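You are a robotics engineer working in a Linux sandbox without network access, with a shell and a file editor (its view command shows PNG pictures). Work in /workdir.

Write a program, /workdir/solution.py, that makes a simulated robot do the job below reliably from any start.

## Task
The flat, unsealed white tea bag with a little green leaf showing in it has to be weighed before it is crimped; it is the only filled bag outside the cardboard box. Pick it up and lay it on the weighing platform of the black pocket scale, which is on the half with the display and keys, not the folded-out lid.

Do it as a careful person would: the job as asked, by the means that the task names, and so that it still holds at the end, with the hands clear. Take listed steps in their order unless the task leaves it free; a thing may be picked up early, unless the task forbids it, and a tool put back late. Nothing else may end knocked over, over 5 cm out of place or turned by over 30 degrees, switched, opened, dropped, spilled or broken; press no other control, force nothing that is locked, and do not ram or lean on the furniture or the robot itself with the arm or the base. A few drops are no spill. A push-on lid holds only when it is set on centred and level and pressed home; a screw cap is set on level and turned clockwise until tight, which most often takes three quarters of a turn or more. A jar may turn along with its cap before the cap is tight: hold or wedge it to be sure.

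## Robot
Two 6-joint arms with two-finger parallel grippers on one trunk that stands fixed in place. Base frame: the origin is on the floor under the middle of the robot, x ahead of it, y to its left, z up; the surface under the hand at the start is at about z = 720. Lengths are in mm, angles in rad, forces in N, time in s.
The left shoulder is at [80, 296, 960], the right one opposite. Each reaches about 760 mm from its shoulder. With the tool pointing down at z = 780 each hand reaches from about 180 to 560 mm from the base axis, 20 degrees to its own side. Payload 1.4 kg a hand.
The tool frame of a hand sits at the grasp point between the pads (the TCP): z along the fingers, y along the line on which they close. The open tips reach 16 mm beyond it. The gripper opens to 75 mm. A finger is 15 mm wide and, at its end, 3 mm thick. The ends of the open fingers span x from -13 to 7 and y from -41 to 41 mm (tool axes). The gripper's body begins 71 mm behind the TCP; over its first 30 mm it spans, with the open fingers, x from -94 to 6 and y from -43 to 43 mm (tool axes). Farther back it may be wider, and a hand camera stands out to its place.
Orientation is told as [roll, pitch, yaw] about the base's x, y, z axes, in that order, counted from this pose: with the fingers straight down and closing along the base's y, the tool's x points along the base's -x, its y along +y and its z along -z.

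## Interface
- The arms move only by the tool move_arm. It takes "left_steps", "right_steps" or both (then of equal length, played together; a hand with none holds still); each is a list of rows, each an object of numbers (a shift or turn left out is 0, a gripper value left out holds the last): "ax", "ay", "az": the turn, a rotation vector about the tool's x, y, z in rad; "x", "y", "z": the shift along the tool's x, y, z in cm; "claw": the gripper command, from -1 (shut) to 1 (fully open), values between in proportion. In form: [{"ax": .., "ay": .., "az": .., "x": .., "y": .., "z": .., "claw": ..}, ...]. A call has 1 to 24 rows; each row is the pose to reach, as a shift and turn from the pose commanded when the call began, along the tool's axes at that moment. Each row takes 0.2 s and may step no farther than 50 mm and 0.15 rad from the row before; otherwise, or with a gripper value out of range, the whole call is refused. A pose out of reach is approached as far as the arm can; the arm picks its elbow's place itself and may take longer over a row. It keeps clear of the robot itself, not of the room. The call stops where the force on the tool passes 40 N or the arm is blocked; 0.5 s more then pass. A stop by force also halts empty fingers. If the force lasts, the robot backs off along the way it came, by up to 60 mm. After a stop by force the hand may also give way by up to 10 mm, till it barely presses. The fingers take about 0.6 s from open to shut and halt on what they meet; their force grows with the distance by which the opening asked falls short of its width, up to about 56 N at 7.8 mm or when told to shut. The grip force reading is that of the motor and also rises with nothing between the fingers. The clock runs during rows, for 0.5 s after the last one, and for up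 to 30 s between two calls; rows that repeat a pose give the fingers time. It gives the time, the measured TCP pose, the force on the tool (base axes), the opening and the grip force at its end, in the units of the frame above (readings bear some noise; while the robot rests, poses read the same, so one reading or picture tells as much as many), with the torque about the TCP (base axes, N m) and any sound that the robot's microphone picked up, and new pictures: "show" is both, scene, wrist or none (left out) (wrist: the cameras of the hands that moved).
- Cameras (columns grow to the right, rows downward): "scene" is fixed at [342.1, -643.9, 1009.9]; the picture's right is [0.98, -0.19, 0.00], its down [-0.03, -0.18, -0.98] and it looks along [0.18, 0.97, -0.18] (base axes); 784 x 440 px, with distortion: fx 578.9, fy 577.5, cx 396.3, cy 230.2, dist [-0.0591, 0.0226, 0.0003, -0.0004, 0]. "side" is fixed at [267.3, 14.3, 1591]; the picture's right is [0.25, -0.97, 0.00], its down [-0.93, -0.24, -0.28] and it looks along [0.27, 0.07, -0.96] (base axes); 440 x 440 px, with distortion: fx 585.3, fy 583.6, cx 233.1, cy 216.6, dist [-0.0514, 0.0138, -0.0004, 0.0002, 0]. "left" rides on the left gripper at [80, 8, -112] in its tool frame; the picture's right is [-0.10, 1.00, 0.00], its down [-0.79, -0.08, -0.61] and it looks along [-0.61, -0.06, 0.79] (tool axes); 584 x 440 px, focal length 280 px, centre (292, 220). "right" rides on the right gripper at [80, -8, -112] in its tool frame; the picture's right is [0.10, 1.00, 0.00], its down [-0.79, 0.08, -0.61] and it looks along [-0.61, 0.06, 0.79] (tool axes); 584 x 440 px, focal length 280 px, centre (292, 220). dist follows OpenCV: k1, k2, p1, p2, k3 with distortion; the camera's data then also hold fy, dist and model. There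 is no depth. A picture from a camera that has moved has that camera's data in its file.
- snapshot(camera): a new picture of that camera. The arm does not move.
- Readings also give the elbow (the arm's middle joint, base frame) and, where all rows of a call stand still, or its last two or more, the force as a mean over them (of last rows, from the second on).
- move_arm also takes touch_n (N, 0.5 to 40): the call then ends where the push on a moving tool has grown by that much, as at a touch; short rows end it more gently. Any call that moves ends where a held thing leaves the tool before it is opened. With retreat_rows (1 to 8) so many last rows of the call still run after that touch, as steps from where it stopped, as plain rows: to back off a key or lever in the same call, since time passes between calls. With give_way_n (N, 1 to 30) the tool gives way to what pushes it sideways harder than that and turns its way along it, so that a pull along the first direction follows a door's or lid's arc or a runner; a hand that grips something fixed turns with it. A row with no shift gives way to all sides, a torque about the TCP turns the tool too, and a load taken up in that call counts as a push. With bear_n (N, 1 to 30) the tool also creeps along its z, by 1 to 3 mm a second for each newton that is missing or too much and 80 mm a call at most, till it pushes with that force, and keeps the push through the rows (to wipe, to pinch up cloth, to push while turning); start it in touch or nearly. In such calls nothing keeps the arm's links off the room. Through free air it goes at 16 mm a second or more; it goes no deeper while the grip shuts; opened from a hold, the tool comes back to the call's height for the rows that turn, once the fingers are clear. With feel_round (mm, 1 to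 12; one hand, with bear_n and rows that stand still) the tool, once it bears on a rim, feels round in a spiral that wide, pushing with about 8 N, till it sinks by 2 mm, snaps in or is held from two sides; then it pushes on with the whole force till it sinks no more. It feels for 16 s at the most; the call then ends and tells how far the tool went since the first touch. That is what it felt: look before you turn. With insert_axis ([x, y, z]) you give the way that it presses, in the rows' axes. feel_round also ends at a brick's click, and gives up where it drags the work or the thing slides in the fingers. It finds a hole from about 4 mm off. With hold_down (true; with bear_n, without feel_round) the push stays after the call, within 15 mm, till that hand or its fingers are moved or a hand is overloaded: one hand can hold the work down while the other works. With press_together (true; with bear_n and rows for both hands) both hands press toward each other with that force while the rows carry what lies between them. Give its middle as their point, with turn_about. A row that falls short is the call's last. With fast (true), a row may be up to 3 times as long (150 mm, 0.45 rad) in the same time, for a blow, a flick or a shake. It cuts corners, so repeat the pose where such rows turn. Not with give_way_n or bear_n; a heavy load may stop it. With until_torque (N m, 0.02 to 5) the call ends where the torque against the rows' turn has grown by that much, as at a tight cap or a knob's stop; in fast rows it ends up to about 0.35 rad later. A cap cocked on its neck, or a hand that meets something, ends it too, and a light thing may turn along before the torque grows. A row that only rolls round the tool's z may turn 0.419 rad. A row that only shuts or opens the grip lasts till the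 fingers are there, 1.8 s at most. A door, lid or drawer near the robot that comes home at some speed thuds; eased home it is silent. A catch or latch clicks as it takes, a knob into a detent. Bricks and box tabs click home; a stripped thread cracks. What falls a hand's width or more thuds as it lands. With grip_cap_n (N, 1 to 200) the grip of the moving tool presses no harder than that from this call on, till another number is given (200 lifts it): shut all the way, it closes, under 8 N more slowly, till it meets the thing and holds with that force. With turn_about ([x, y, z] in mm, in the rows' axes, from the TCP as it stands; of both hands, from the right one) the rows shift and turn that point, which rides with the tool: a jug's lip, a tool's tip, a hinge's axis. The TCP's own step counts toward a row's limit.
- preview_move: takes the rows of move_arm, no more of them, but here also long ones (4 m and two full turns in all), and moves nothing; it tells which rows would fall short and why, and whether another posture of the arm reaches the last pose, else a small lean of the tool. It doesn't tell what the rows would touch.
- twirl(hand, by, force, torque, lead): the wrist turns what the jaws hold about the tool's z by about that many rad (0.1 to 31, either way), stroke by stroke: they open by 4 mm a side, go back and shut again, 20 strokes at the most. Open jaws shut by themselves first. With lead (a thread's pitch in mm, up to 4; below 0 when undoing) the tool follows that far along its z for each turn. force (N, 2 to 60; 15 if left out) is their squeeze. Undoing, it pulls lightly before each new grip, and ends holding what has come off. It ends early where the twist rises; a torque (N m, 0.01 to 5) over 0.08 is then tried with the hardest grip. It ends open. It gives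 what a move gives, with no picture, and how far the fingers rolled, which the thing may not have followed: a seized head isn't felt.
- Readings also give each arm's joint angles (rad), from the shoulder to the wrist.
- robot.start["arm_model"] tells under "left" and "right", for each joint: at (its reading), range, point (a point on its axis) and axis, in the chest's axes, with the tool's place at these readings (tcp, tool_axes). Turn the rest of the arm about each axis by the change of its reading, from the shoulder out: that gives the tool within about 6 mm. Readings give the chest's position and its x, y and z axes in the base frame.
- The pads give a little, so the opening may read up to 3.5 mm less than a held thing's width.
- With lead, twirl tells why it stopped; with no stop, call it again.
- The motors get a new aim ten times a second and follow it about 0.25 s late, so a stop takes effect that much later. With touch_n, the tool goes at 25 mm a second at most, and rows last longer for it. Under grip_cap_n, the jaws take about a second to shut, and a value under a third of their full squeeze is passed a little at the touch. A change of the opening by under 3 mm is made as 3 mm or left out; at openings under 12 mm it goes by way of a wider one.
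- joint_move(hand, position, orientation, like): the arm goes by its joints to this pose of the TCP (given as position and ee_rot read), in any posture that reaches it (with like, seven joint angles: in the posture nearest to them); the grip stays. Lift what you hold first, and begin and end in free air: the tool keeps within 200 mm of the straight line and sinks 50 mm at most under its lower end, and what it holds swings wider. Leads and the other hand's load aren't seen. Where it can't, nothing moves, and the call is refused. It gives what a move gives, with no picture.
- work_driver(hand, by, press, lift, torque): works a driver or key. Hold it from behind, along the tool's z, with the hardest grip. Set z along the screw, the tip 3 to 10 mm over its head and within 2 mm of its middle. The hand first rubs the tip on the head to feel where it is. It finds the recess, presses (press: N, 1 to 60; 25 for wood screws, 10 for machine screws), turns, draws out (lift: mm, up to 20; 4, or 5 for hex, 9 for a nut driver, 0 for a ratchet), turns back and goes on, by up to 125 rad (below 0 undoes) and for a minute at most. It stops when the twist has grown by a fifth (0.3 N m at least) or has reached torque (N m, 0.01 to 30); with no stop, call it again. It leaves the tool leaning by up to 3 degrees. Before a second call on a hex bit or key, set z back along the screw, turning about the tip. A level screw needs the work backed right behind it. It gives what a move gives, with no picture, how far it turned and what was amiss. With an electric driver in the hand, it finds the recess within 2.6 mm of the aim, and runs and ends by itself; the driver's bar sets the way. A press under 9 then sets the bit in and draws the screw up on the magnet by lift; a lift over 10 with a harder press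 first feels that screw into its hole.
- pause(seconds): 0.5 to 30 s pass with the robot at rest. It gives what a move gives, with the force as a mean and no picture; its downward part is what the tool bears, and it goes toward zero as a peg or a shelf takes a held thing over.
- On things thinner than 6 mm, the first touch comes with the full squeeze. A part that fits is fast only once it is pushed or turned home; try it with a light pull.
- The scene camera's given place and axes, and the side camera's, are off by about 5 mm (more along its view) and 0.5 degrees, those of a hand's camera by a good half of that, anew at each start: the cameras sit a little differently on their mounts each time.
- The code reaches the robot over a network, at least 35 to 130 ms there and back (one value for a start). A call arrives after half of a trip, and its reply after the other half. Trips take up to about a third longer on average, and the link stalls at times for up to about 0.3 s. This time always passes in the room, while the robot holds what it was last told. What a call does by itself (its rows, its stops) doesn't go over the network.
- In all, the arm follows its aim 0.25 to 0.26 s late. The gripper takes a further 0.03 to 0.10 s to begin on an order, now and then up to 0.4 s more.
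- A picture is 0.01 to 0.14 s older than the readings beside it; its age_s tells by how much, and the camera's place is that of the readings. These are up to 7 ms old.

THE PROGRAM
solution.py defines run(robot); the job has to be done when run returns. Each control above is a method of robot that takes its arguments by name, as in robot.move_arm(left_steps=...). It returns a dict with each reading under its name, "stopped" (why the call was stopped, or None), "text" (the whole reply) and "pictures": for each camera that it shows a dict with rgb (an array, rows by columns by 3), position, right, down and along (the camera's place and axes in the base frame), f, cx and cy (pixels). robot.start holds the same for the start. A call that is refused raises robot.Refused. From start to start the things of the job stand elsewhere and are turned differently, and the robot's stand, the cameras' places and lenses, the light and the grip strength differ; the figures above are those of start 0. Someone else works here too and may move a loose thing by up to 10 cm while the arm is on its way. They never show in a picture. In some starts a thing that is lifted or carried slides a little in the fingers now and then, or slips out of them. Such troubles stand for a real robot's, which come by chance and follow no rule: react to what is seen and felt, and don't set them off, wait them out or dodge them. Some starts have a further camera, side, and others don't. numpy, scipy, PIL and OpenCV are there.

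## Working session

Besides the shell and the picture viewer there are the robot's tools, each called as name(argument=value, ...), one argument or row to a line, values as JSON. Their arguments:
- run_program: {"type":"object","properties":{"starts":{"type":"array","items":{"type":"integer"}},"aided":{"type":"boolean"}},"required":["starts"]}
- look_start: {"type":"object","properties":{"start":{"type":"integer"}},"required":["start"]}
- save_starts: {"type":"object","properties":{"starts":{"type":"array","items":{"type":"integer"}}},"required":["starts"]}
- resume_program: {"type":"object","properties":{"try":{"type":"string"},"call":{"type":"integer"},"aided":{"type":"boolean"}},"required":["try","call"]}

Start 0 reads:
clock: 0.0
left_position: [399.4, 217.1, 932.7]
left_ee_rot: [-0.007, -0.002, 0.0]
left_wrist_force: [0.5, 0.2, 0.7]
left_ft_torque: [-0.03, -0.03, -0.01]
left_grip_width: 75.0
left_grip_force: 0.1
left_joint angles: [0.209, 0.473, 0.0, 1.426, 1.239, 1.564, 0.209]
left_elbow: [196.9, 270.9, 1195.1]
right_position: [325.8, -68.1, 898.0]
right_ee_rot: [0.007, 0.0, 0.003]
right_wrist_force: [0.7, -0.7, -0.2]
right_ft_torque: [-0.01, 0.02, -0.02]
right_grip_width: 75.0
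right_grip_force: 0.0
right_joint angles: [0.641, 0.473, 0.0, 1.566, 1.1, 1.564, 0.637]
right_elbow: [172.0, -216.0, 1195.2]
chest position: [-0.1, -0.1, 960.0]
chest axes: [[1.0, -0.0002, 0.0], [0.0002, 1.0, 0.0], [0.0, 0.0, 1.0]]
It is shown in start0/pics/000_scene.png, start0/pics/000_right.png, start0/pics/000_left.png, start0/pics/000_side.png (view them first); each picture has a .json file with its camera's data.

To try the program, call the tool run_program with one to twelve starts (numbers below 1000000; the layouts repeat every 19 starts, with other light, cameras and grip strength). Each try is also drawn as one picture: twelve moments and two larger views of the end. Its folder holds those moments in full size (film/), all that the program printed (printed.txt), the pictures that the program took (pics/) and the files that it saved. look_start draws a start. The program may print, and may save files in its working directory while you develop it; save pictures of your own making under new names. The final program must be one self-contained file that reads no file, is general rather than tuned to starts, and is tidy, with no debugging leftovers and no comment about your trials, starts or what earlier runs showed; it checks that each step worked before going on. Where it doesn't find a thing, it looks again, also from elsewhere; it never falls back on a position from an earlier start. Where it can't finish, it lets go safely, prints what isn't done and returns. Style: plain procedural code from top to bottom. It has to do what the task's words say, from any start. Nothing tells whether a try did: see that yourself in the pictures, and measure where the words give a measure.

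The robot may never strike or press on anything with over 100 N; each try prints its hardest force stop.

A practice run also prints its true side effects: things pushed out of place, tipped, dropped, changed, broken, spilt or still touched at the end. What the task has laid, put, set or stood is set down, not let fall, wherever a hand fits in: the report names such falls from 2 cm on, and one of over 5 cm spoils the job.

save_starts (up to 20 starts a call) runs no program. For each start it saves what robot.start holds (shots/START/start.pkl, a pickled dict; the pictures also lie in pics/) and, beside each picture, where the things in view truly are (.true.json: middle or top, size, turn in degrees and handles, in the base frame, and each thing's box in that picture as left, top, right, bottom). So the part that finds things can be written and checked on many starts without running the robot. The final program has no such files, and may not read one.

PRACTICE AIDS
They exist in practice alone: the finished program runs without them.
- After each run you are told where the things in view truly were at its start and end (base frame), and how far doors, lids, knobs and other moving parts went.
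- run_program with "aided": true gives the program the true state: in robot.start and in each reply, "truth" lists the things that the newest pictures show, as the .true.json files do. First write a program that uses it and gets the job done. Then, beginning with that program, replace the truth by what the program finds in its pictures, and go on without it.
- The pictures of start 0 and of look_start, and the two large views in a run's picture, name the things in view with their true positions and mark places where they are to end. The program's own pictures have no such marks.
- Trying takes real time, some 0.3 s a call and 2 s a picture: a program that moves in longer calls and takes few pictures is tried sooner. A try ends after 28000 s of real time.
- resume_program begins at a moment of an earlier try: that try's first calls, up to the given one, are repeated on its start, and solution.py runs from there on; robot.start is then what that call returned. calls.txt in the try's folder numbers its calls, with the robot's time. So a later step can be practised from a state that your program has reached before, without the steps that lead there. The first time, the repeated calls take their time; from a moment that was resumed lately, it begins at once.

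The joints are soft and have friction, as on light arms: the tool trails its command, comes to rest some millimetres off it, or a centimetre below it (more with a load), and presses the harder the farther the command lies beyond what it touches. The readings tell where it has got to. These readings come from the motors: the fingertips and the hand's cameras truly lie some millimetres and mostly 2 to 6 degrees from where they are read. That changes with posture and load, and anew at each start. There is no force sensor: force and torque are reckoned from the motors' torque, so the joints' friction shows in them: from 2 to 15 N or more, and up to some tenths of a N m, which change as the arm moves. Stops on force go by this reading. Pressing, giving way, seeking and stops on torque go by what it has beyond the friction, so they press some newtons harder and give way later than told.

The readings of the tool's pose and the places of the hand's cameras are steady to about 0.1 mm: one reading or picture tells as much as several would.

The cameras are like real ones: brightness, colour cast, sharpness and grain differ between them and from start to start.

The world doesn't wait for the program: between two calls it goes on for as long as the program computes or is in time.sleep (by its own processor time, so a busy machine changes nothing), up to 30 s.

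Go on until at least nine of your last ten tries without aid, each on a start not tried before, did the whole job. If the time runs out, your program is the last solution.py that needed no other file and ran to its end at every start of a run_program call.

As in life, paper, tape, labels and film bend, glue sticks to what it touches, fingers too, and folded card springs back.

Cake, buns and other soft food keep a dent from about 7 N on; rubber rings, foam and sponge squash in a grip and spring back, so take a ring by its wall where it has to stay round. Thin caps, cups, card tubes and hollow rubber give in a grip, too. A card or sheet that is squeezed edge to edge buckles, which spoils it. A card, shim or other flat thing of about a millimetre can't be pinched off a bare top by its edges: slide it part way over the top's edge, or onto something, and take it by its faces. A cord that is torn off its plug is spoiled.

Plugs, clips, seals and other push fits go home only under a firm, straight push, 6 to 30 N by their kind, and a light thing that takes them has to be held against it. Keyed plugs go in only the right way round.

```bash
cd /workdir; ls -laR . | head -50; cat start0/pics/*.json; nproc; python3 -V
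```

```text
.:
total 16
drwxr-xr-x  4 agent agent 4096 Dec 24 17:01 .
drwxr-xr-x 22 root  root  4096 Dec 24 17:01 ..
drwxr-xr-x  2 agent agent 4096 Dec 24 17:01 pics
drwxr-xr-x  3 agent agent 4096 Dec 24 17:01 start0

./pics:
total 8
drwxr-xr-x 2 agent agent 4096 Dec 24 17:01 .
drwxr-xr-x 4 agent agent 4096 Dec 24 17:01 ..

./start0:
total 12
drwxr-xr-x 3 agent agent 4096 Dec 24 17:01 .
drwxr-xr-x 4 agent agent 4096 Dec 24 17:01 ..
drwxr-xr-x 2 agent agent 4096 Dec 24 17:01 pics

./start0/pics:
total 1480
drwxr-xr-x 2 agent agent   4096 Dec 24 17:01 .
drwxr-xr-x 3 agent agent   4096 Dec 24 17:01 ..
-rw-r--r-- 1 agent agent    198 Jan  1  1970 000_left.json
-rw-r--r-- 1 agent agent 343816 Jan  1  1970 000_left.png
-rw-r--r-- 1 agent agent    191 Jan  1  1970 000_right.json
-rw-r--r-- 1 agent agent 323295 Jan  1  1970 000_right.png
-rw-r--r-- 1 agent agent    276 Jan  1  1970 000_scene.json
-rw-r--r-- 1 agent agent 498052 Jan  1  1970 000_scene.png
-rw-r--r-- 1 agent agent    273 Jan  1  1970 000_side.json
-rw-r--r-- 1 agent agent 322019 Jan  1  1970 000_side.png
{"position": [319.6, 226.4, 1044.3], "right": [0.0969, 0.9953, -0.0061], "down": [0.7847, -0.0727, 0.6156], "along": [0.6122, -0.0644, -0.7881], "f": 280.4, "cx": 292.0, "cy": 220.0, "age_s": 0.032}{"position": [245.7, -76.7, 1009.7], "right": [-0.1012, 0.9948, 0.008], "down": [0.7859, 0.075, 0.6138], "along": [0.61, 0.0683, -0.7894], "f": 280.4, "cx": 292.0, "cy": 220.0, "age_s": 0.03}{"position": [342.1, -643.9, 1009.9], "right": [0.9823, -0.1874, 0.0], "down": [-0.0345, -0.1809, -0.9829], "along": [0.1842, 0.9655, -0.1842], "f": 578.9, "cx": 396.3, "cy": 230.2, "fy": 577.5, "dist": [-0.0591, 0.0226, 0.0003, -0.0004, 0], "model": "radial", "age_s": 0.106}{"position": [267.3, 14.3, 1591.0], "right": [0.2531, -0.9675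, 0.0], "down": [-0.9279, -0.2427, -0.283], "along": [0.2738, 0.0716, -0.9591], "f": 585.3, "cx": 233.1, "cy": 216.6, "fy": 583.6, "dist": [-0.0514, 0.0138, -0.0004, 0.0002, 0], "model": "radial", "age_s": 0.103}2
Python 3.13.15
```

View /workdir/start0/pics/000_scene.png

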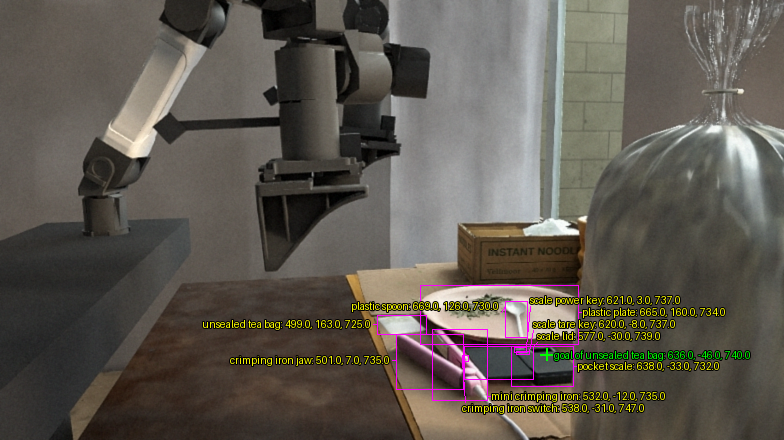

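View /workdir/start0/pics/000_right.png

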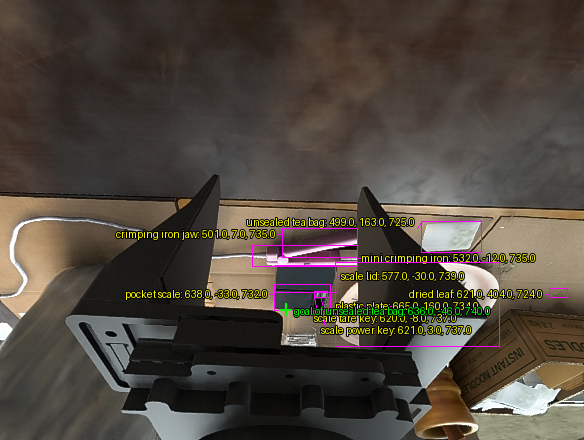

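View /workdir/start0/pics/000_left.png

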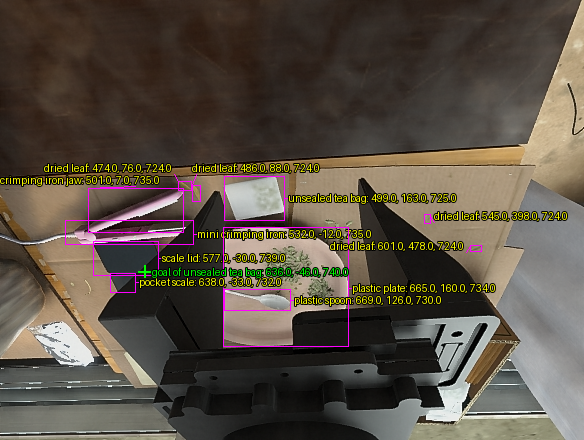

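View /workdir/start0/pics/000_side.png

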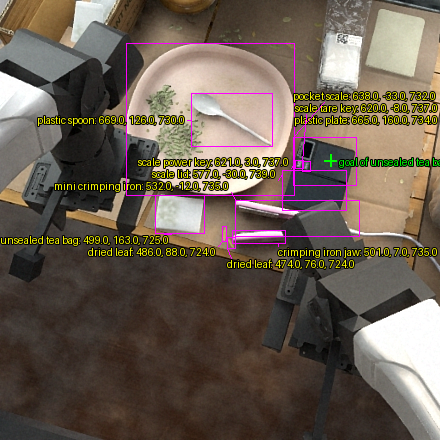

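save_starts(
  starts=[0,1,2,3,4,5,6,7,8,9,10,11,12,13,14,15,16,17,18],
)

```text
shots/0: start.pkl, pics/000_scene.true.json, pics/000_right.true.json, pics/000_left.true.json, pics/000_side.true.json
shots/1: start.pkl, pics/000_scene.true.json, pics/000_right.true.json, pics/000_left.true.json, pics/000_side.true.json
shots/2: start.pkl, pics/000_scene.true.json, pics/000_right.true.json, pics/000_left.true.json, pics/000_side.true.json
shots/3: start.pkl, pics/000_scene.true.json, pics/000_right.true.json, pics/000_left.true.json, pics/000_side.true.json
shots/4: start.pkl, pics/000_scene.true.json, pics/000_right.true.json, pics/000_left.true.json, pics/000_side.true.json
shots/5: start.pkl, pics/000_scene.true.json, pics/000_right.true.json, pics/000_left.true.json, pics/000_side.true.json
shots/6: start.pkl, pics/000_scene.true.json, pics/000_right.true.json, pics/000_left.true.json, pics/000_side.true.json
shots/7: start.pkl, pics/000_scene.true.json, pics/000_right.true.json, pics/000_left.true.json, pics/000_side.true.json
shots/8: start.pkl, pics/000_scene.true.json, pics/000_right.true.json, pics/000_left.true.json, pics/000_side.true.json
shots/9: start.pkl, pics/000_scene.true.json, pics/000_right.true.json, pics/000_left.true.json, pics/000_side.true.json
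shots/10: start.pkl, pics/000_scene.true.json, pics/000_right.true.json, pics/000_left.true.json, pics/000_side.true.json
shots/11: start.pkl, pics/000_scene.true.json, pics/000_right.true.json, pics/000_left.true.json, pics/000_side.true.json
shots/12: start.pkl, pics/000_scene.true.json, pics/000_right.true.json, pics/000_left.true.json, pics/000_side.true.json
shots/13: start.pkl, pics/000_scene.true.json, pics/000_right.true.json, pics/000_left.true.json, pics/000_side.true.json
shots/14: start.pkl, pics/000_scene.true.json, pics/000_right.true.json, pics/000_left.true.json, pics/000_side.true.json
shots/15: start.pkl, pics/000_scene.true.json, pics/000_right.true.json, pics/000_left.true.json, pics/000_side.true.json
shots/16: start.pkl, pics/000_scene.true.json, pics/000_right.true.json, pics/000_left.true.json, pics/000_side.true.json
shots/17: start.pkl, pics/000_scene.true.json, pics/000_right.true.json, pics/000_left.true.json, pics/000_side.true.json
shots/18: start.pkl, pics/000_scene.true.json, pics/000_right.true.json, pics/000_left.true.json, pics/000_side.true.json
```

```bash
cd /workdir; ls -R shots/0; cat shots/0/pics/000_side.true.json; echo; python3 -c "
import pickle,numpy as np
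s=pickle.load(open('shots/0/start.pkl','rb'))
for k,v in s.items():
    if k=='pictures':
        for c,p in v.items(): print(c,{a:(b if a!='rgb' else b.shape) for a,b in p.items()})
    else: print(k,':',v)
"; pip list 2>/dev/null; free -g
```

```text
shots/0:
pics
start.pkl

shots/0/pics:
000_left.json
000_left.png
000_left.true.json
000_right.json
000_right.png
000_right.true.json
000_scene.json
000_scene.png
000_scene.true.json
000_side.json
000_side.png
000_side.true.json
{"time_s": 0.0, "things": [{"name": "unsealed tea bag", "centre": [499.0, 163.0, 725.0], "corners": [[531.0, 134.0, 725.0], [521.0, 203.0, 726.0], [467.0, 196.0, 726.0], [477.0, 126.0, 725.0]], "top_z": 728.0, "own_corners": [[521.0, 203.0, 726.0], [467.0, 196.0, 726.0], [477.0, 126.0, 725.0], [531.0, 134.0, 725.0]], "lies_open": 1.0, "box": [155, 195, 204, 233]}, {"name": "scale platform", "top": [636.0, -46.0, 740.0], "size": [52.0, 58.0], "yaw": 178.0}, {"name": "crimping iron jaw", "centre": [501.0, 7.0, 735.0], "handles": [[499.0, -9.0, 735.0]], "moves": "turns", "axis": [0.0, 0.0, 1.0], "pivot": [532.0, -65.0, 735.0], "now": 16.0, "shut_open": [16.0, 0.0], "box": [232, 230, 285, 243]}, {"name": "dried leaf", "centre": [486.0, 88.0, 724.0], "size": [24.0, 6.0, 1.0], "yaw": 8.0, "tilt": 0, "foot_top_z": [723.0, 725.0], "box": [222, 226, 226, 241]}, {"name": "crimping iron switch", "centre": [538.0, -31.0, 747.0], "handles": [[538.0, -31.0, 748.0]], "moves": "slides", "axis": [-0.05, 1.0, 0.0], "now": 7.0, "shut_open": [0.0, 7.0]}, {"name": "dried leaf", "centre": [474.0, 76.0, 724.0], "size": [21.0, 6.0, 1.0], "yaw": 45.0, "tilt": 0, "foot_top_z": [723.0, 725.0], "box": [227, 237, 235, 248]}, {"name": "mini crimping iron", "centre": [532.0, -12.0, 735.0], "size": [192.0, 24.0, 22.0], "yaw": 93.0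, "tilt": 0, "foot_top_z": [723.0, 746.0], "box": [235, 200, 359, 236]}, {"name": "scale lid", "centre": [577.0, -30.0, 739.0], "handles": [[549.0, -29.0, 739.0]], "moves": "turns", "axis": [-0.04, -1.0, 0.0], "pivot": [608.0, -32.0, 741.0], "now": 179.5, "shut_open": [0.0, 180.0], "box": [282, 170, 346, 210]}, {"name": "dried leaf", "centre": [545.0, 398.0, 724.0], "size": [16.0, 7.0, 1.0], "yaw": 15.0, "tilt": 0, "foot_top_z": [723.0, 725.0]}, {"name": "plastic plate", "centre": [665.0, 160.0, 734.0], "size": [262.0, 262.0, 20.0], "yaw": -90.0, "tilt": 0, "foot_top_z": [723.0, 744.0], "box": [126, 43, 294, 195]}, {"name": "scale tare key", "centre": [620.0, -8.0, 737.0], "handles": [[620.0, -8.0, 738.0]], "moves": "slides", "axis": [0.0, 0.0, -1.0], "now": -0.0, "shut_open": [0.0, 2.0], "box": [302, 161, 310, 171]}, {"name": "scale power key", "centre": [621.0, 3.0, 737.0], "handles": [[621.0, 3.0, 738.0]], "moves": "slides", "axis": [0.0, 0.0, -1.0], "now": -0.0, "shut_open": [0.0, 2.0], "box": [295, 160, 303, 168]}, {"name": "plastic spoon", "centre": [669.0, 126.0, 730.0], "size": [152.0, 33.0, 11.0], "yaw": 71.0, "tilt": 4, "foot_top_z": [720.0, 741.0], "box": [191, 93, 272, 146]}, {"name": "dried leaf", "centre": [621.0, 404.0, 724.0], "size": [29.0, 9.0, 1.0], "yaw": -28.0, "tilt": 0, "foot_top_z": [723.0, 725.0]}, {"name": "pocket scale", "centre": [638.0, -33.0, 732.0], "size": [60.0, 88.0, 17.0], "yaw": 178.0, "tilt": 0, "foot_top_z": [723.0, 740.0], "box": [293, 137, 356, 185]}, {"name": "dried leaf", "centre": [601.0, 478.0, 724.0], "size": [16.0, 7.0, 1.0], "yaw": -55.0, "tilt": 0, "foot_top_z": [723.0, 725.0]}]}
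stopped : None
text : clock: 0.0
left_position: [399.4, 217.1, 932.7]
left_ee_rot: [-0.007, -0.002, 0.0]
left_wrist_force: [0.5, 0.2, 0.7]
left_ft_torque: [-0.03, -0.03, -0.01]
left_grip_width: 75.0
left_grip_force: 0.1
left_joint angles: [0.209, 0.473, 0.0, 1.426, 1.239, 1.564, 0.209]
left_elbow: [196.9, 270.9, 1195.1]
right_position: [325.8, -68.1, 898.0]
right_ee_rot: [0.007, 0.0, 0.003]
right_wrist_force: [0.7, -0.7, -0.2]
right_ft_torque: [-0.01, 0.02, -0.02]
right_grip_width: 75.0
right_grip_force: 0.0
right_joint angles: [0.641, 0.473, 0.0, 1.566, 1.1, 1.564, 0.637]
right_elbow: [172.0, -216.0, 1195.2]
chest position: [-0.1, -0.1, 960.0]
chest axes: [[1.0, -0.0002, 0.0], [0.0002, 1.0, 0.0], [0.0, 0.0, 1.0]]
clock : 0.0
left_position : [399.4, 217.1, 932.7]
left_ee_rot : [-0.007, -0.002, 0.0]
left_wrist_force : [0.5, 0.2, 0.7]
left_ft_torque : [-0.03, -0.03, -0.01]
left_grip_width : 75.0
left_grip_force : 0.1
left_joint angles : [0.209, 0.473, 0.0, 1.426, 1.239, 1.564, 0.209]
left_elbow : [196.9, 270.9, 1195.1]
right_position : [325.8, -68.1, 898.0]
right_ee_rot : [0.007, 0.0, 0.003]
right_wrist_force : [0.7, -0.7, -0.2]
right_ft_torque : [-0.01, 0.02, -0.02]
right_grip_width : 75.0
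right_grip_force : 0.0
right_joint angles : [0.641, 0.473, 0.0, 1.566, 1.1, 1.564, 0.637]
right_elbow : [172.0, -216.0, 1195.2]
chest position : [-0.1, -0.1, 960.0]
chest axes : [[1.0, -0.0002, 0.0], [0.0002, 1.0, 0.0], [0.0, 0.0, 1.0]]
scene {'position': array([ 342.1, -643.9, 1009.9]), 'right': array([ 0.9823, -0.1874,  0.    ]), 'down': array([-0.0345, -0.1809, -0.9829]), 'along': array([ 0.1842,  0.9655, -0.1842]), 'f': 578.9, 'cx': 396.3, 'cy': 230.2, 'fy': 577.5, 'dist': array([-0.0591,  0.0226,  0.0003, -0.0004,  0.    ]), 'model': 'radial', 'age_s': 0.106, 'rgb': (440, 784, 3)}
right {'position': array([ 245.7,  -76.7, 1009.7]), 'right': array([-0.1012,  0.9948,  0.008 ]), 'down': array([0.7859, 0.075 , 0.6138]), 'along': array([ 0.61  ,  0.0683, -0.7894]), 'f': 280.4, 'cx': 292.0, 'cy': 220.0, 'age_s': 0.03, 'rgb': (440, 584, 3)}
left {'position': array([ 319.6,  226.4, 1044.3]), 'right': array([ 0.0969,  0.9953, -0.0061]), 'down': array([ 0.7847, -0.0727,  0.6156]), 'along': array([ 0.6122, -0.0644, -0.7881]), 'f': 280.4, 'cx': 292.0, 'cy': 220.0, 'age_s': 0.032, 'rgb': (440, 584, 3)}
side {'position': array([ 267.3,   14.3, 1591. ]), 'right': array([ 0.2531, -0.9675,  0.    ]), 'down': array([-0.9279, -0.2427, -0.283 ]), 'along': array([ 0.2738,  0.0716, -0.9591]), 'f': 585.3, 'cx': 233.1, 'cy': 216.6, 'fy': 583.6, 'dist': array([-0.0514,  0.0138, -0.0004,  0.0002,  0.    ]), 'model': 'radial', 'age_s': 0.103, 'rgb': (440, 440, 3)}
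arm_model : {'left': {'at': [0.20996, 0.47246, 0.0, 1.42628, 1.23936, 1.56434, 0.20979], 'range': [[-2.58309, 3.01942], [-1.53589, 2.05949], [0.0, 0.0], [0.03491, 3.05433], [-1.53589, 1.53589], [0.03491, 3.10669], [-2.05949, 2.05949]], 'point': [[60.0, 300.0, -40.9], [79.6, 295.8, 0.0], [79.6, 295.8, 0.0], [197.1, 270.8, 235.1], [442.8, 218.4, 213.0], [481.7, 210.2, 139.1], [443.2, 218.1, 103.7]], 'axis': [[0.0, 0.0, -1.0], [0.2083, 0.9781, 0.0], [0.0, 0.0, 0.0], [0.2083, 0.9781, 0.0], [0.2083, 0.9781, 0.0], [0.9781, -0.2083, 0.0035], [-0.0021, 0.0071, 1.0]], 'slides': [False, False, False, False, False, False, False], 'tcp': [399.4, 217.2, -27.4], 'tool_axes': [[-1.0, 0.0001, -0.0021], [0.0001, 1.0, -0.0071], [0.0021, -0.0071, -1.0]]}, 'right': {'at': [0.64036, 0.47333, 0.0, 1.56521, 1.09921, 1.56451, 0.63739], 'range': [[-2.58309, 3.01942], [-1.53589, 2.05949], [0.0, 0.0], [0.03491, 3.05433], [-1.53589, 1.53589], [0.03491, 3.10669], [-2.05949, 2.05949]], 'point': [[60.0, -300.0, -40.9], [76.0, -288.0, 0.0], [76.0, -288.0, 0.0], [172.5, -216.1, 235.0], [369.6, -69.3, 178.1], [401.5, -45.6, 104.2], [369.8, -68.9, 68.8]], 'axis': [[0.0, 0.0, 1.0], [-0.5975, 0.8019, 0.0], [0.0, 0.0, 0.0], [-0.5975, 0.8019, 0.0], [-0.5975, 0.8019, 0.0], [-0.8019, -0.5975, -0.0039], [-0.0006, 0.0073, -1.0]], 'slides': [False, False, False, False, False, False, False], 'tcp': [325.7, -68.1, -62.2], 'tool_axes': [[-1.0, -0.003, 0.0006], [-0.003, 1.0, 0.0073], [-0.0006, 0.0073, -1.0]]}}
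               total        used        free      shared  buff/cache   available
Mem:               3           0           3           0           0           3
Swap:              0           0           0
```

```bash
cd /workdir; mkdir -p dev; cat > dev/summ.py <<'E'
import pickle,json,glob,numpy as np,sys
for i in map(int,sys.argv[1:]):
    s=pickle.load(open(f'shots/{i}/start.pkl','rb'))
    T={}
    for f in glob.glob(f'shots/{i}/pics/*.true.json'):
        for t in json.load(open(f))['things']:
            T.setdefault(t['name'],t)
    b=T.get('unsealed tea bag'); p=T.get('scale platform'); 
    c=np.array(b['own_corners']); e=c[1]-c[0]
    print(i,'bag',b['centre'],'top',b['top_z'],'yaw %.0f'%np.degrees(np.arctan2(e[1],e[0])),'sz %.0f %.0f'%(np.linalg.norm(e),np.linalg.norm(c[2]-c[1])),'plat',p['top'],p['size'],p['yaw'],'lid',T['scale lid']['centre'],'plate',T['plastic plate']['centre'],'iron',T['mini crimping iron']['centre'],T['mini crimping iron']['yaw'])
    print('    L',s['left_position'],s['left_ee_rot'],'R',s['right_position'],s['right_ee_rot'],'chest',s['chest position'],'scene',s['pictures']['scene']['position'],s['pictures'].get('side',{}).get('position'), set(T)-{'unsealed tea bag','scale platform','crimping iron jaw','dried leaf','crimping iron switch','mini crimping iron','scale lid','plastic plate','scale tare key','scale power key','plastic spoon','pocket scale'})
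E
python3 dev/summ.py $(seq 0 18)
cat > dev/mont.py <<'E'
import pickle,numpy as np,sys,cv2
cam=sys.argv[1]; ids=list(map(int,sys.argv[3:]))
ims=[]
for i in ids:
    s=pickle.load(open(f'shots/{i}/start.pkl','rb'))
    im=s['pictures'][cam]['rgb'].copy()
    cv2.putText(im,str(i),(5,20),0,0.7,(255,255,0),2)
    ims.append(im)
n=4 if cam=='side' else 3
while len(ims)%n: ims.append(ims[0]*0)
M=np.vstack([np.hstack(ims[k:k+n]) for k in range(0,len(ims),n)])
cv2.imwrite(sys.argv[2],M[:,:,::-1])
E
python3 dev/mont.py side dev/m_side1.png $(seq 0 11); python3 dev/mont.py side dev/m_side2.png $(seq 12 18); python3 dev/mont.py scene dev/m_scene1.png $(seq 0 8); python3 -c "import cv2,scipy,numpy;print(cv2.__version__,scipy.__version__,numpy.__version__)"
```

```text
0 bag [499.0, 163.0, 725.0] top 728.0 yaw -173 sz 54 71 plat [636.0, -46.0, 740.0] [52.0, 58.0] 178.0 lid [577.0, -30.0, 739.0] plate [665.0, 160.0, 734.0] iron [532.0, -12.0, 735.0] 93.0
    L [399.4, 217.1, 932.7] [-0.007, -0.002, 0.0] R [325.8, -68.1, 898.0] [0.007, 0.0, 0.003] chest [-0.1, -0.1, 960.0] scene [ 342.1 -643.9 1009.9] [ 267.3   14.3 1591. ] set()
1 bag [499.0, 163.0, 725.0] top 728.0 yaw -173 sz 54 70 plat [629.0, -59.0, 740.0] [52.0, 58.0] 84.0 lid [648.0, -1.0, 739.0] plate [665.0, 160.0, 734.0] iron [532.0, -12.0, 735.0] 93.0
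    L [398.2, 234.0, 932.2] [-0.009, -0.003, 0.0] R [318.3, -98.3, 972.6] [0.007, 0.0, 0.002] chest [-0.1, -0.0, 959.9] scene [512.3 799.6 987.2] [ 265.3   50.7 1596.3] {'leaf sack'}
4.12.0 1.16.1 2.3.5Traceback (most recent call last):
  File "/workdir/dev/summ.py", line 10, in <module>
    print(i,'bag',b['centre'],'top',b['top_z'],'yaw %.0f'%np.degrees(np.arctan2(e[1],e[0])),'sz %.0f %.0f'%(np.linalg.norm(e),np.linalg.norm(c[2]-c[1])),'plat',p['top'],p['size'],p['yaw'],'lid',T['scale lid']['centre'],'plate',T['plastic plate']['centre'],'iron',T['mini crimping iron']['centre'],T['mini crimping iron']['yaw'])
                                                                                                                                                                                                  ~^^^^^^^^^^^^^
KeyError: 'scale lid'
```

View /workdir/dev/m_side1.png

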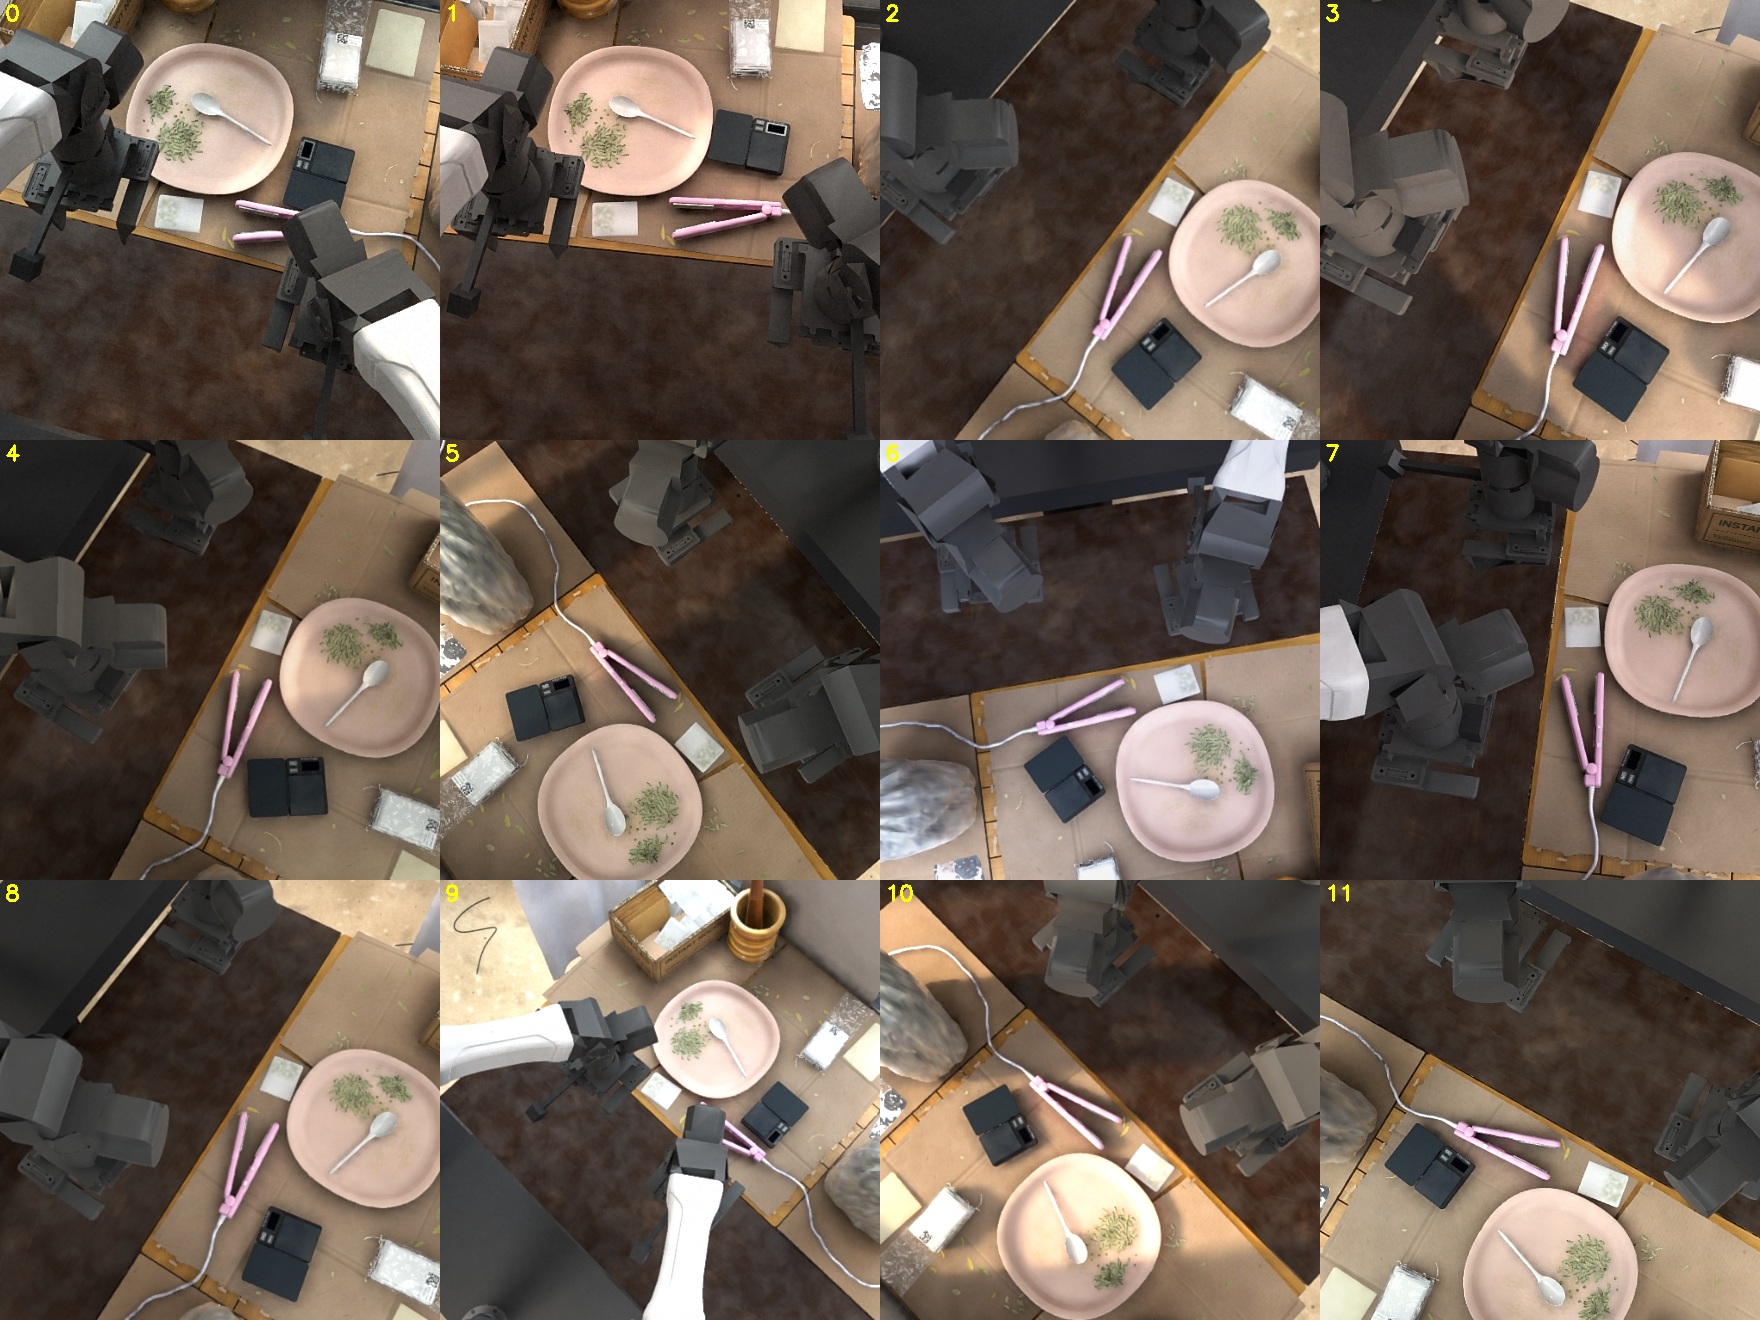

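```bash
cd /workdir; sed -i "s/T\['scale lid'\]\['centre'\]/T.get('scale lid',{}).get('centre')/" dev/summ.py; python3 dev/summ.py $(seq 0 18)
```

```text
0 bag [499.0, 163.0, 725.0] top 728.0 yaw -173 sz 54 71 plat [636.0, -46.0, 740.0] [52.0, 58.0] 178.0 lid [577.0, -30.0, 739.0] plate [665.0, 160.0, 734.0] iron [532.0, -12.0, 735.0] 93.0
    L [399.4, 217.1, 932.7] [-0.007, -0.002, 0.0] R [325.8, -68.1, 898.0] [0.007, 0.0, 0.003] chest [-0.1, -0.1, 960.0] scene [ 342.1 -643.9 1009.9] [ 267.3   14.3 1591. ] set()
1 bag [499.0, 163.0, 725.0] top 728.0 yaw -173 sz 54 70 plat [629.0, -59.0, 740.0] [52.0, 58.0] 84.0 lid [648.0, -1.0, 739.0] plate [665.0, 160.0, 734.0] iron [532.0, -12.0, 735.0] 93.0
    L [398.2, 234.0, 932.2] [-0.009, -0.003, 0.0] R [318.3, -98.3, 972.6] [0.007, 0.0, 0.002] chest [-0.1, -0.0, 959.9] scene [512.3 799.6 987.2] [ 265.3   50.7 1596.3] {'leaf sack'}
2 bag [499.0, 113.0, 725.0] top 728.0 yaw -173 sz 54 70 plat [653.0, -89.0, 740.0] [52.0, 58.0] -100.0 lid None plate [665.0, 110.0, 734.0] iron [532.0, -62.0, 735.0] 93.0
    L [371.7, 204.9, 958.1] [0.01, 0.007, 0.0] R [259.0, -86.0, 992.9] [0.009, 0.0, 0.0] chest [0.1, -0.0, 960.1] scene [ 341.3  739.9 1128.3] [ 553.7 -113.2 1612. ] set()
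3 bag [499.0, 163.0, 725.0] top 728.0 yaw -173 sz 54 70 plat [645.0, -47.0, 740.0] [52.0, 58.0] -102.0 lid [620.0, -102.0, 739.0] plate [665.0, 160.0, 734.0] iron [532.0, -12.0, 735.0] 93.0
    L [291.0, 162.7, 977.5] [-0.011, -0.002, -0.002] R [317.7, -93.0, 971.5] [-0.002, 0.014, 0.003] chest [0.1, -0.1, 960.0] scene [ 138.3  653.7 1105.5] [ 575.  -194.6 1561.9] {'leaf sack'}
4 bag [499.0, 113.0, 725.0] top 728.0 yaw -173 sz 54 71 plat [663.0, -106.0, 740.0] [52.0, 58.0] -151.0 lid [605.0, -123.0, 739.0] plate [665.0, 110.0, 734.0] iron [532.0, -62.0, 735.0] 93.0
    L [316.2, 109.1, 965.1] [0.0, -0.009, -0.005] R [313.2, -117.9, 955.1] [0.013, -0.007, -0.002] chest [-0.0, -0.0, 960.0] scene [ 430.7  686.5 1122.7] [ 585.2 -209.4 1588.3] {'leaf sack'}
5 bag [499.0, 163.0, 725.0] top 728.0 yaw -173 sz 54 71 plat [648.0, -29.0, 740.0] [52.0, 58.0] -20.0 lid [698.0, -62.0, 739.0] plate [665.0, 160.0, 734.0] iron [532.0, -12.0, 735.0] 93.0
    L [339.7, 202.2, 969.5] [0.005, -0.005, -0.002] R [317.1, -104.0, 963.5] [-0.007, 0.0, 0.002] chest [-0.1, -0.1, 960.0] scene [ 886.2  631.  1027. ] [ 527.4  132.1 1603.5] {'leaf sack'}
6 bag [499.0, 113.0, 725.0] top 728.0 yaw -173 sz 54 71 plat [658.0, -105.0, 740.0] [52.0, 58.0] -154.0 lid [599.0, -119.0, 739.0] plate [665.0, 110.0, 734.0] iron [532.0, -62.0, 735.0] 93.0
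    L [369.7, 140.9, 897.5] [0.002, -0.007, 0.0] R [309.6, -124.4, 956.4] [0.01, -0.002, 0.0] chest [0.1, -0.1, 960.1] scene [ 324.4  705.1 1077.9] [ 624.7  -20.8 1610.8] {'leaf sack'}
7 bag [499.0, 163.0, 725.0] top 728.0 yaw -173 sz 54 71 plat [630.0, -66.0, 740.0] [52.0, 58.0] -107.0 lid [600.0, -119.0, 739.0] plate [665.0, 160.0, 734.0] iron [532.0, -12.0, 735.0] 93.0
    L [359.1, 166.3, 932.1] [0.002, -0.009, 0.0] R [318.9, -96.0, 931.4] [0.011, -0.002, 0.003] chest [0.1, -0.0, 960.1] scene [ 106.  -572.6 1086.7] [ 496.9 -260.9 1547.7] {'leaf sack'}
8 bag [499.0, 113.0, 725.0] top 728.0 yaw -173 sz 54 71 plat [649.0, -111.0, 740.0] [52.0, 58.0] -82.0 lid [644.0, -171.0, 739.0] plate [665.0, 110.0, 734.0] iron [532.0, -62.0, 735.0] 93.0
    L [307.4, 135.9, 960.5] [-0.004, -0.018, 0.0] R [351.3, -178.7, 941.3] [0.009, -0.002, 0.002] chest [-0.1, 0.1, 960.0] scene [  54.8  532.3 1141.6] [ 610.4 -234.8 1565.5] {'leaf sack', 'crimping iron cord'}
9 bag [499.0, 113.0, 725.0] top 728.0 yaw -173 sz 54 71 plat [596.0, -82.0, 740.0] [52.0, 58.0] 0.0 lid [655.0, -95.0, 739.0] plate [665.0, 110.0, 734.0] iron [532.0, -62.0, 735.0] 93.0
    L [364.3, 153.1, 922.6] [0.005, -0.003, -0.003] R [319.4, -94.7, 937.4] [0.009, -0.004, 0.002] chest [-0.0, 0.2, 960.0] scene [ 162.2  621.3 1151.9] [ 248.8 -157.9 1913.3] {'leaf sack'}
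10 bag [499.0, 163.0, 725.0] top 728.0 yaw -173 sz 54 71 plat [654.0, -48.0, 740.0] [52.0, 58.0] -105.0 lid [626.0, -101.0, 739.0] plate [665.0, 160.0, 734.0] iron [532.0, -12.0, 735.0] 93.0
    L [341.4, 198.2, 929.6] [0.007, 0.002, 0.0] R [322.6, -89.1, 953.0] [-0.002, -0.008, 0.004] chest [-0.2, 0.0, 959.7] scene [ 553.8  758.9 1073.5] [ 550.9  125.4 1610.7] {'leaf sack'}
11 bag [499.0, 113.0, 725.0] top 728.0 yaw -173 sz 54 71 plat [628.0, -118.0, 740.0] [52.0, 58.0] -97.0 lid [608.0, -175.0, 739.0] plate [665.0, 110.0, 734.0] iron [532.0, -62.0, 735.0] 93.0
    L [353.7, 177.8, 955.4] [0.002, -0.007, -0.002] R [303.6, -136.9, 1001.9] [0.005, 0.004, 0.0] chest [-0.0, 0.0, 960.1] scene [ 162.5  644.7 1151.7] [ 534.4   36.7 1620.5] {'leaf sack'}Traceback (most recent call last):
  File "/workdir/dev/summ.py", line 10, in <module>
    print(i,'bag',b['centre'],'top',b['top_z'],'yaw %.0f'%np.degrees(np.arctan2(e[1],e[0])),'sz %.0f %.0f'%(np.linalg.norm(e),np.linalg.norm(c[2]-c[1])),'plat',p['top'],p['size'],p['yaw'],'lid',T.get('scale lid',{}).get('centre'),'plate',T['plastic plate']['centre'],'iron',T['mini crimping iron']['centre'],T['mini crimping iron']['yaw'])
                                                                                                                                                                                                                                              ~^^^^^^^^^^^^^^^^^
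KeyError: 'plastic plate'
```

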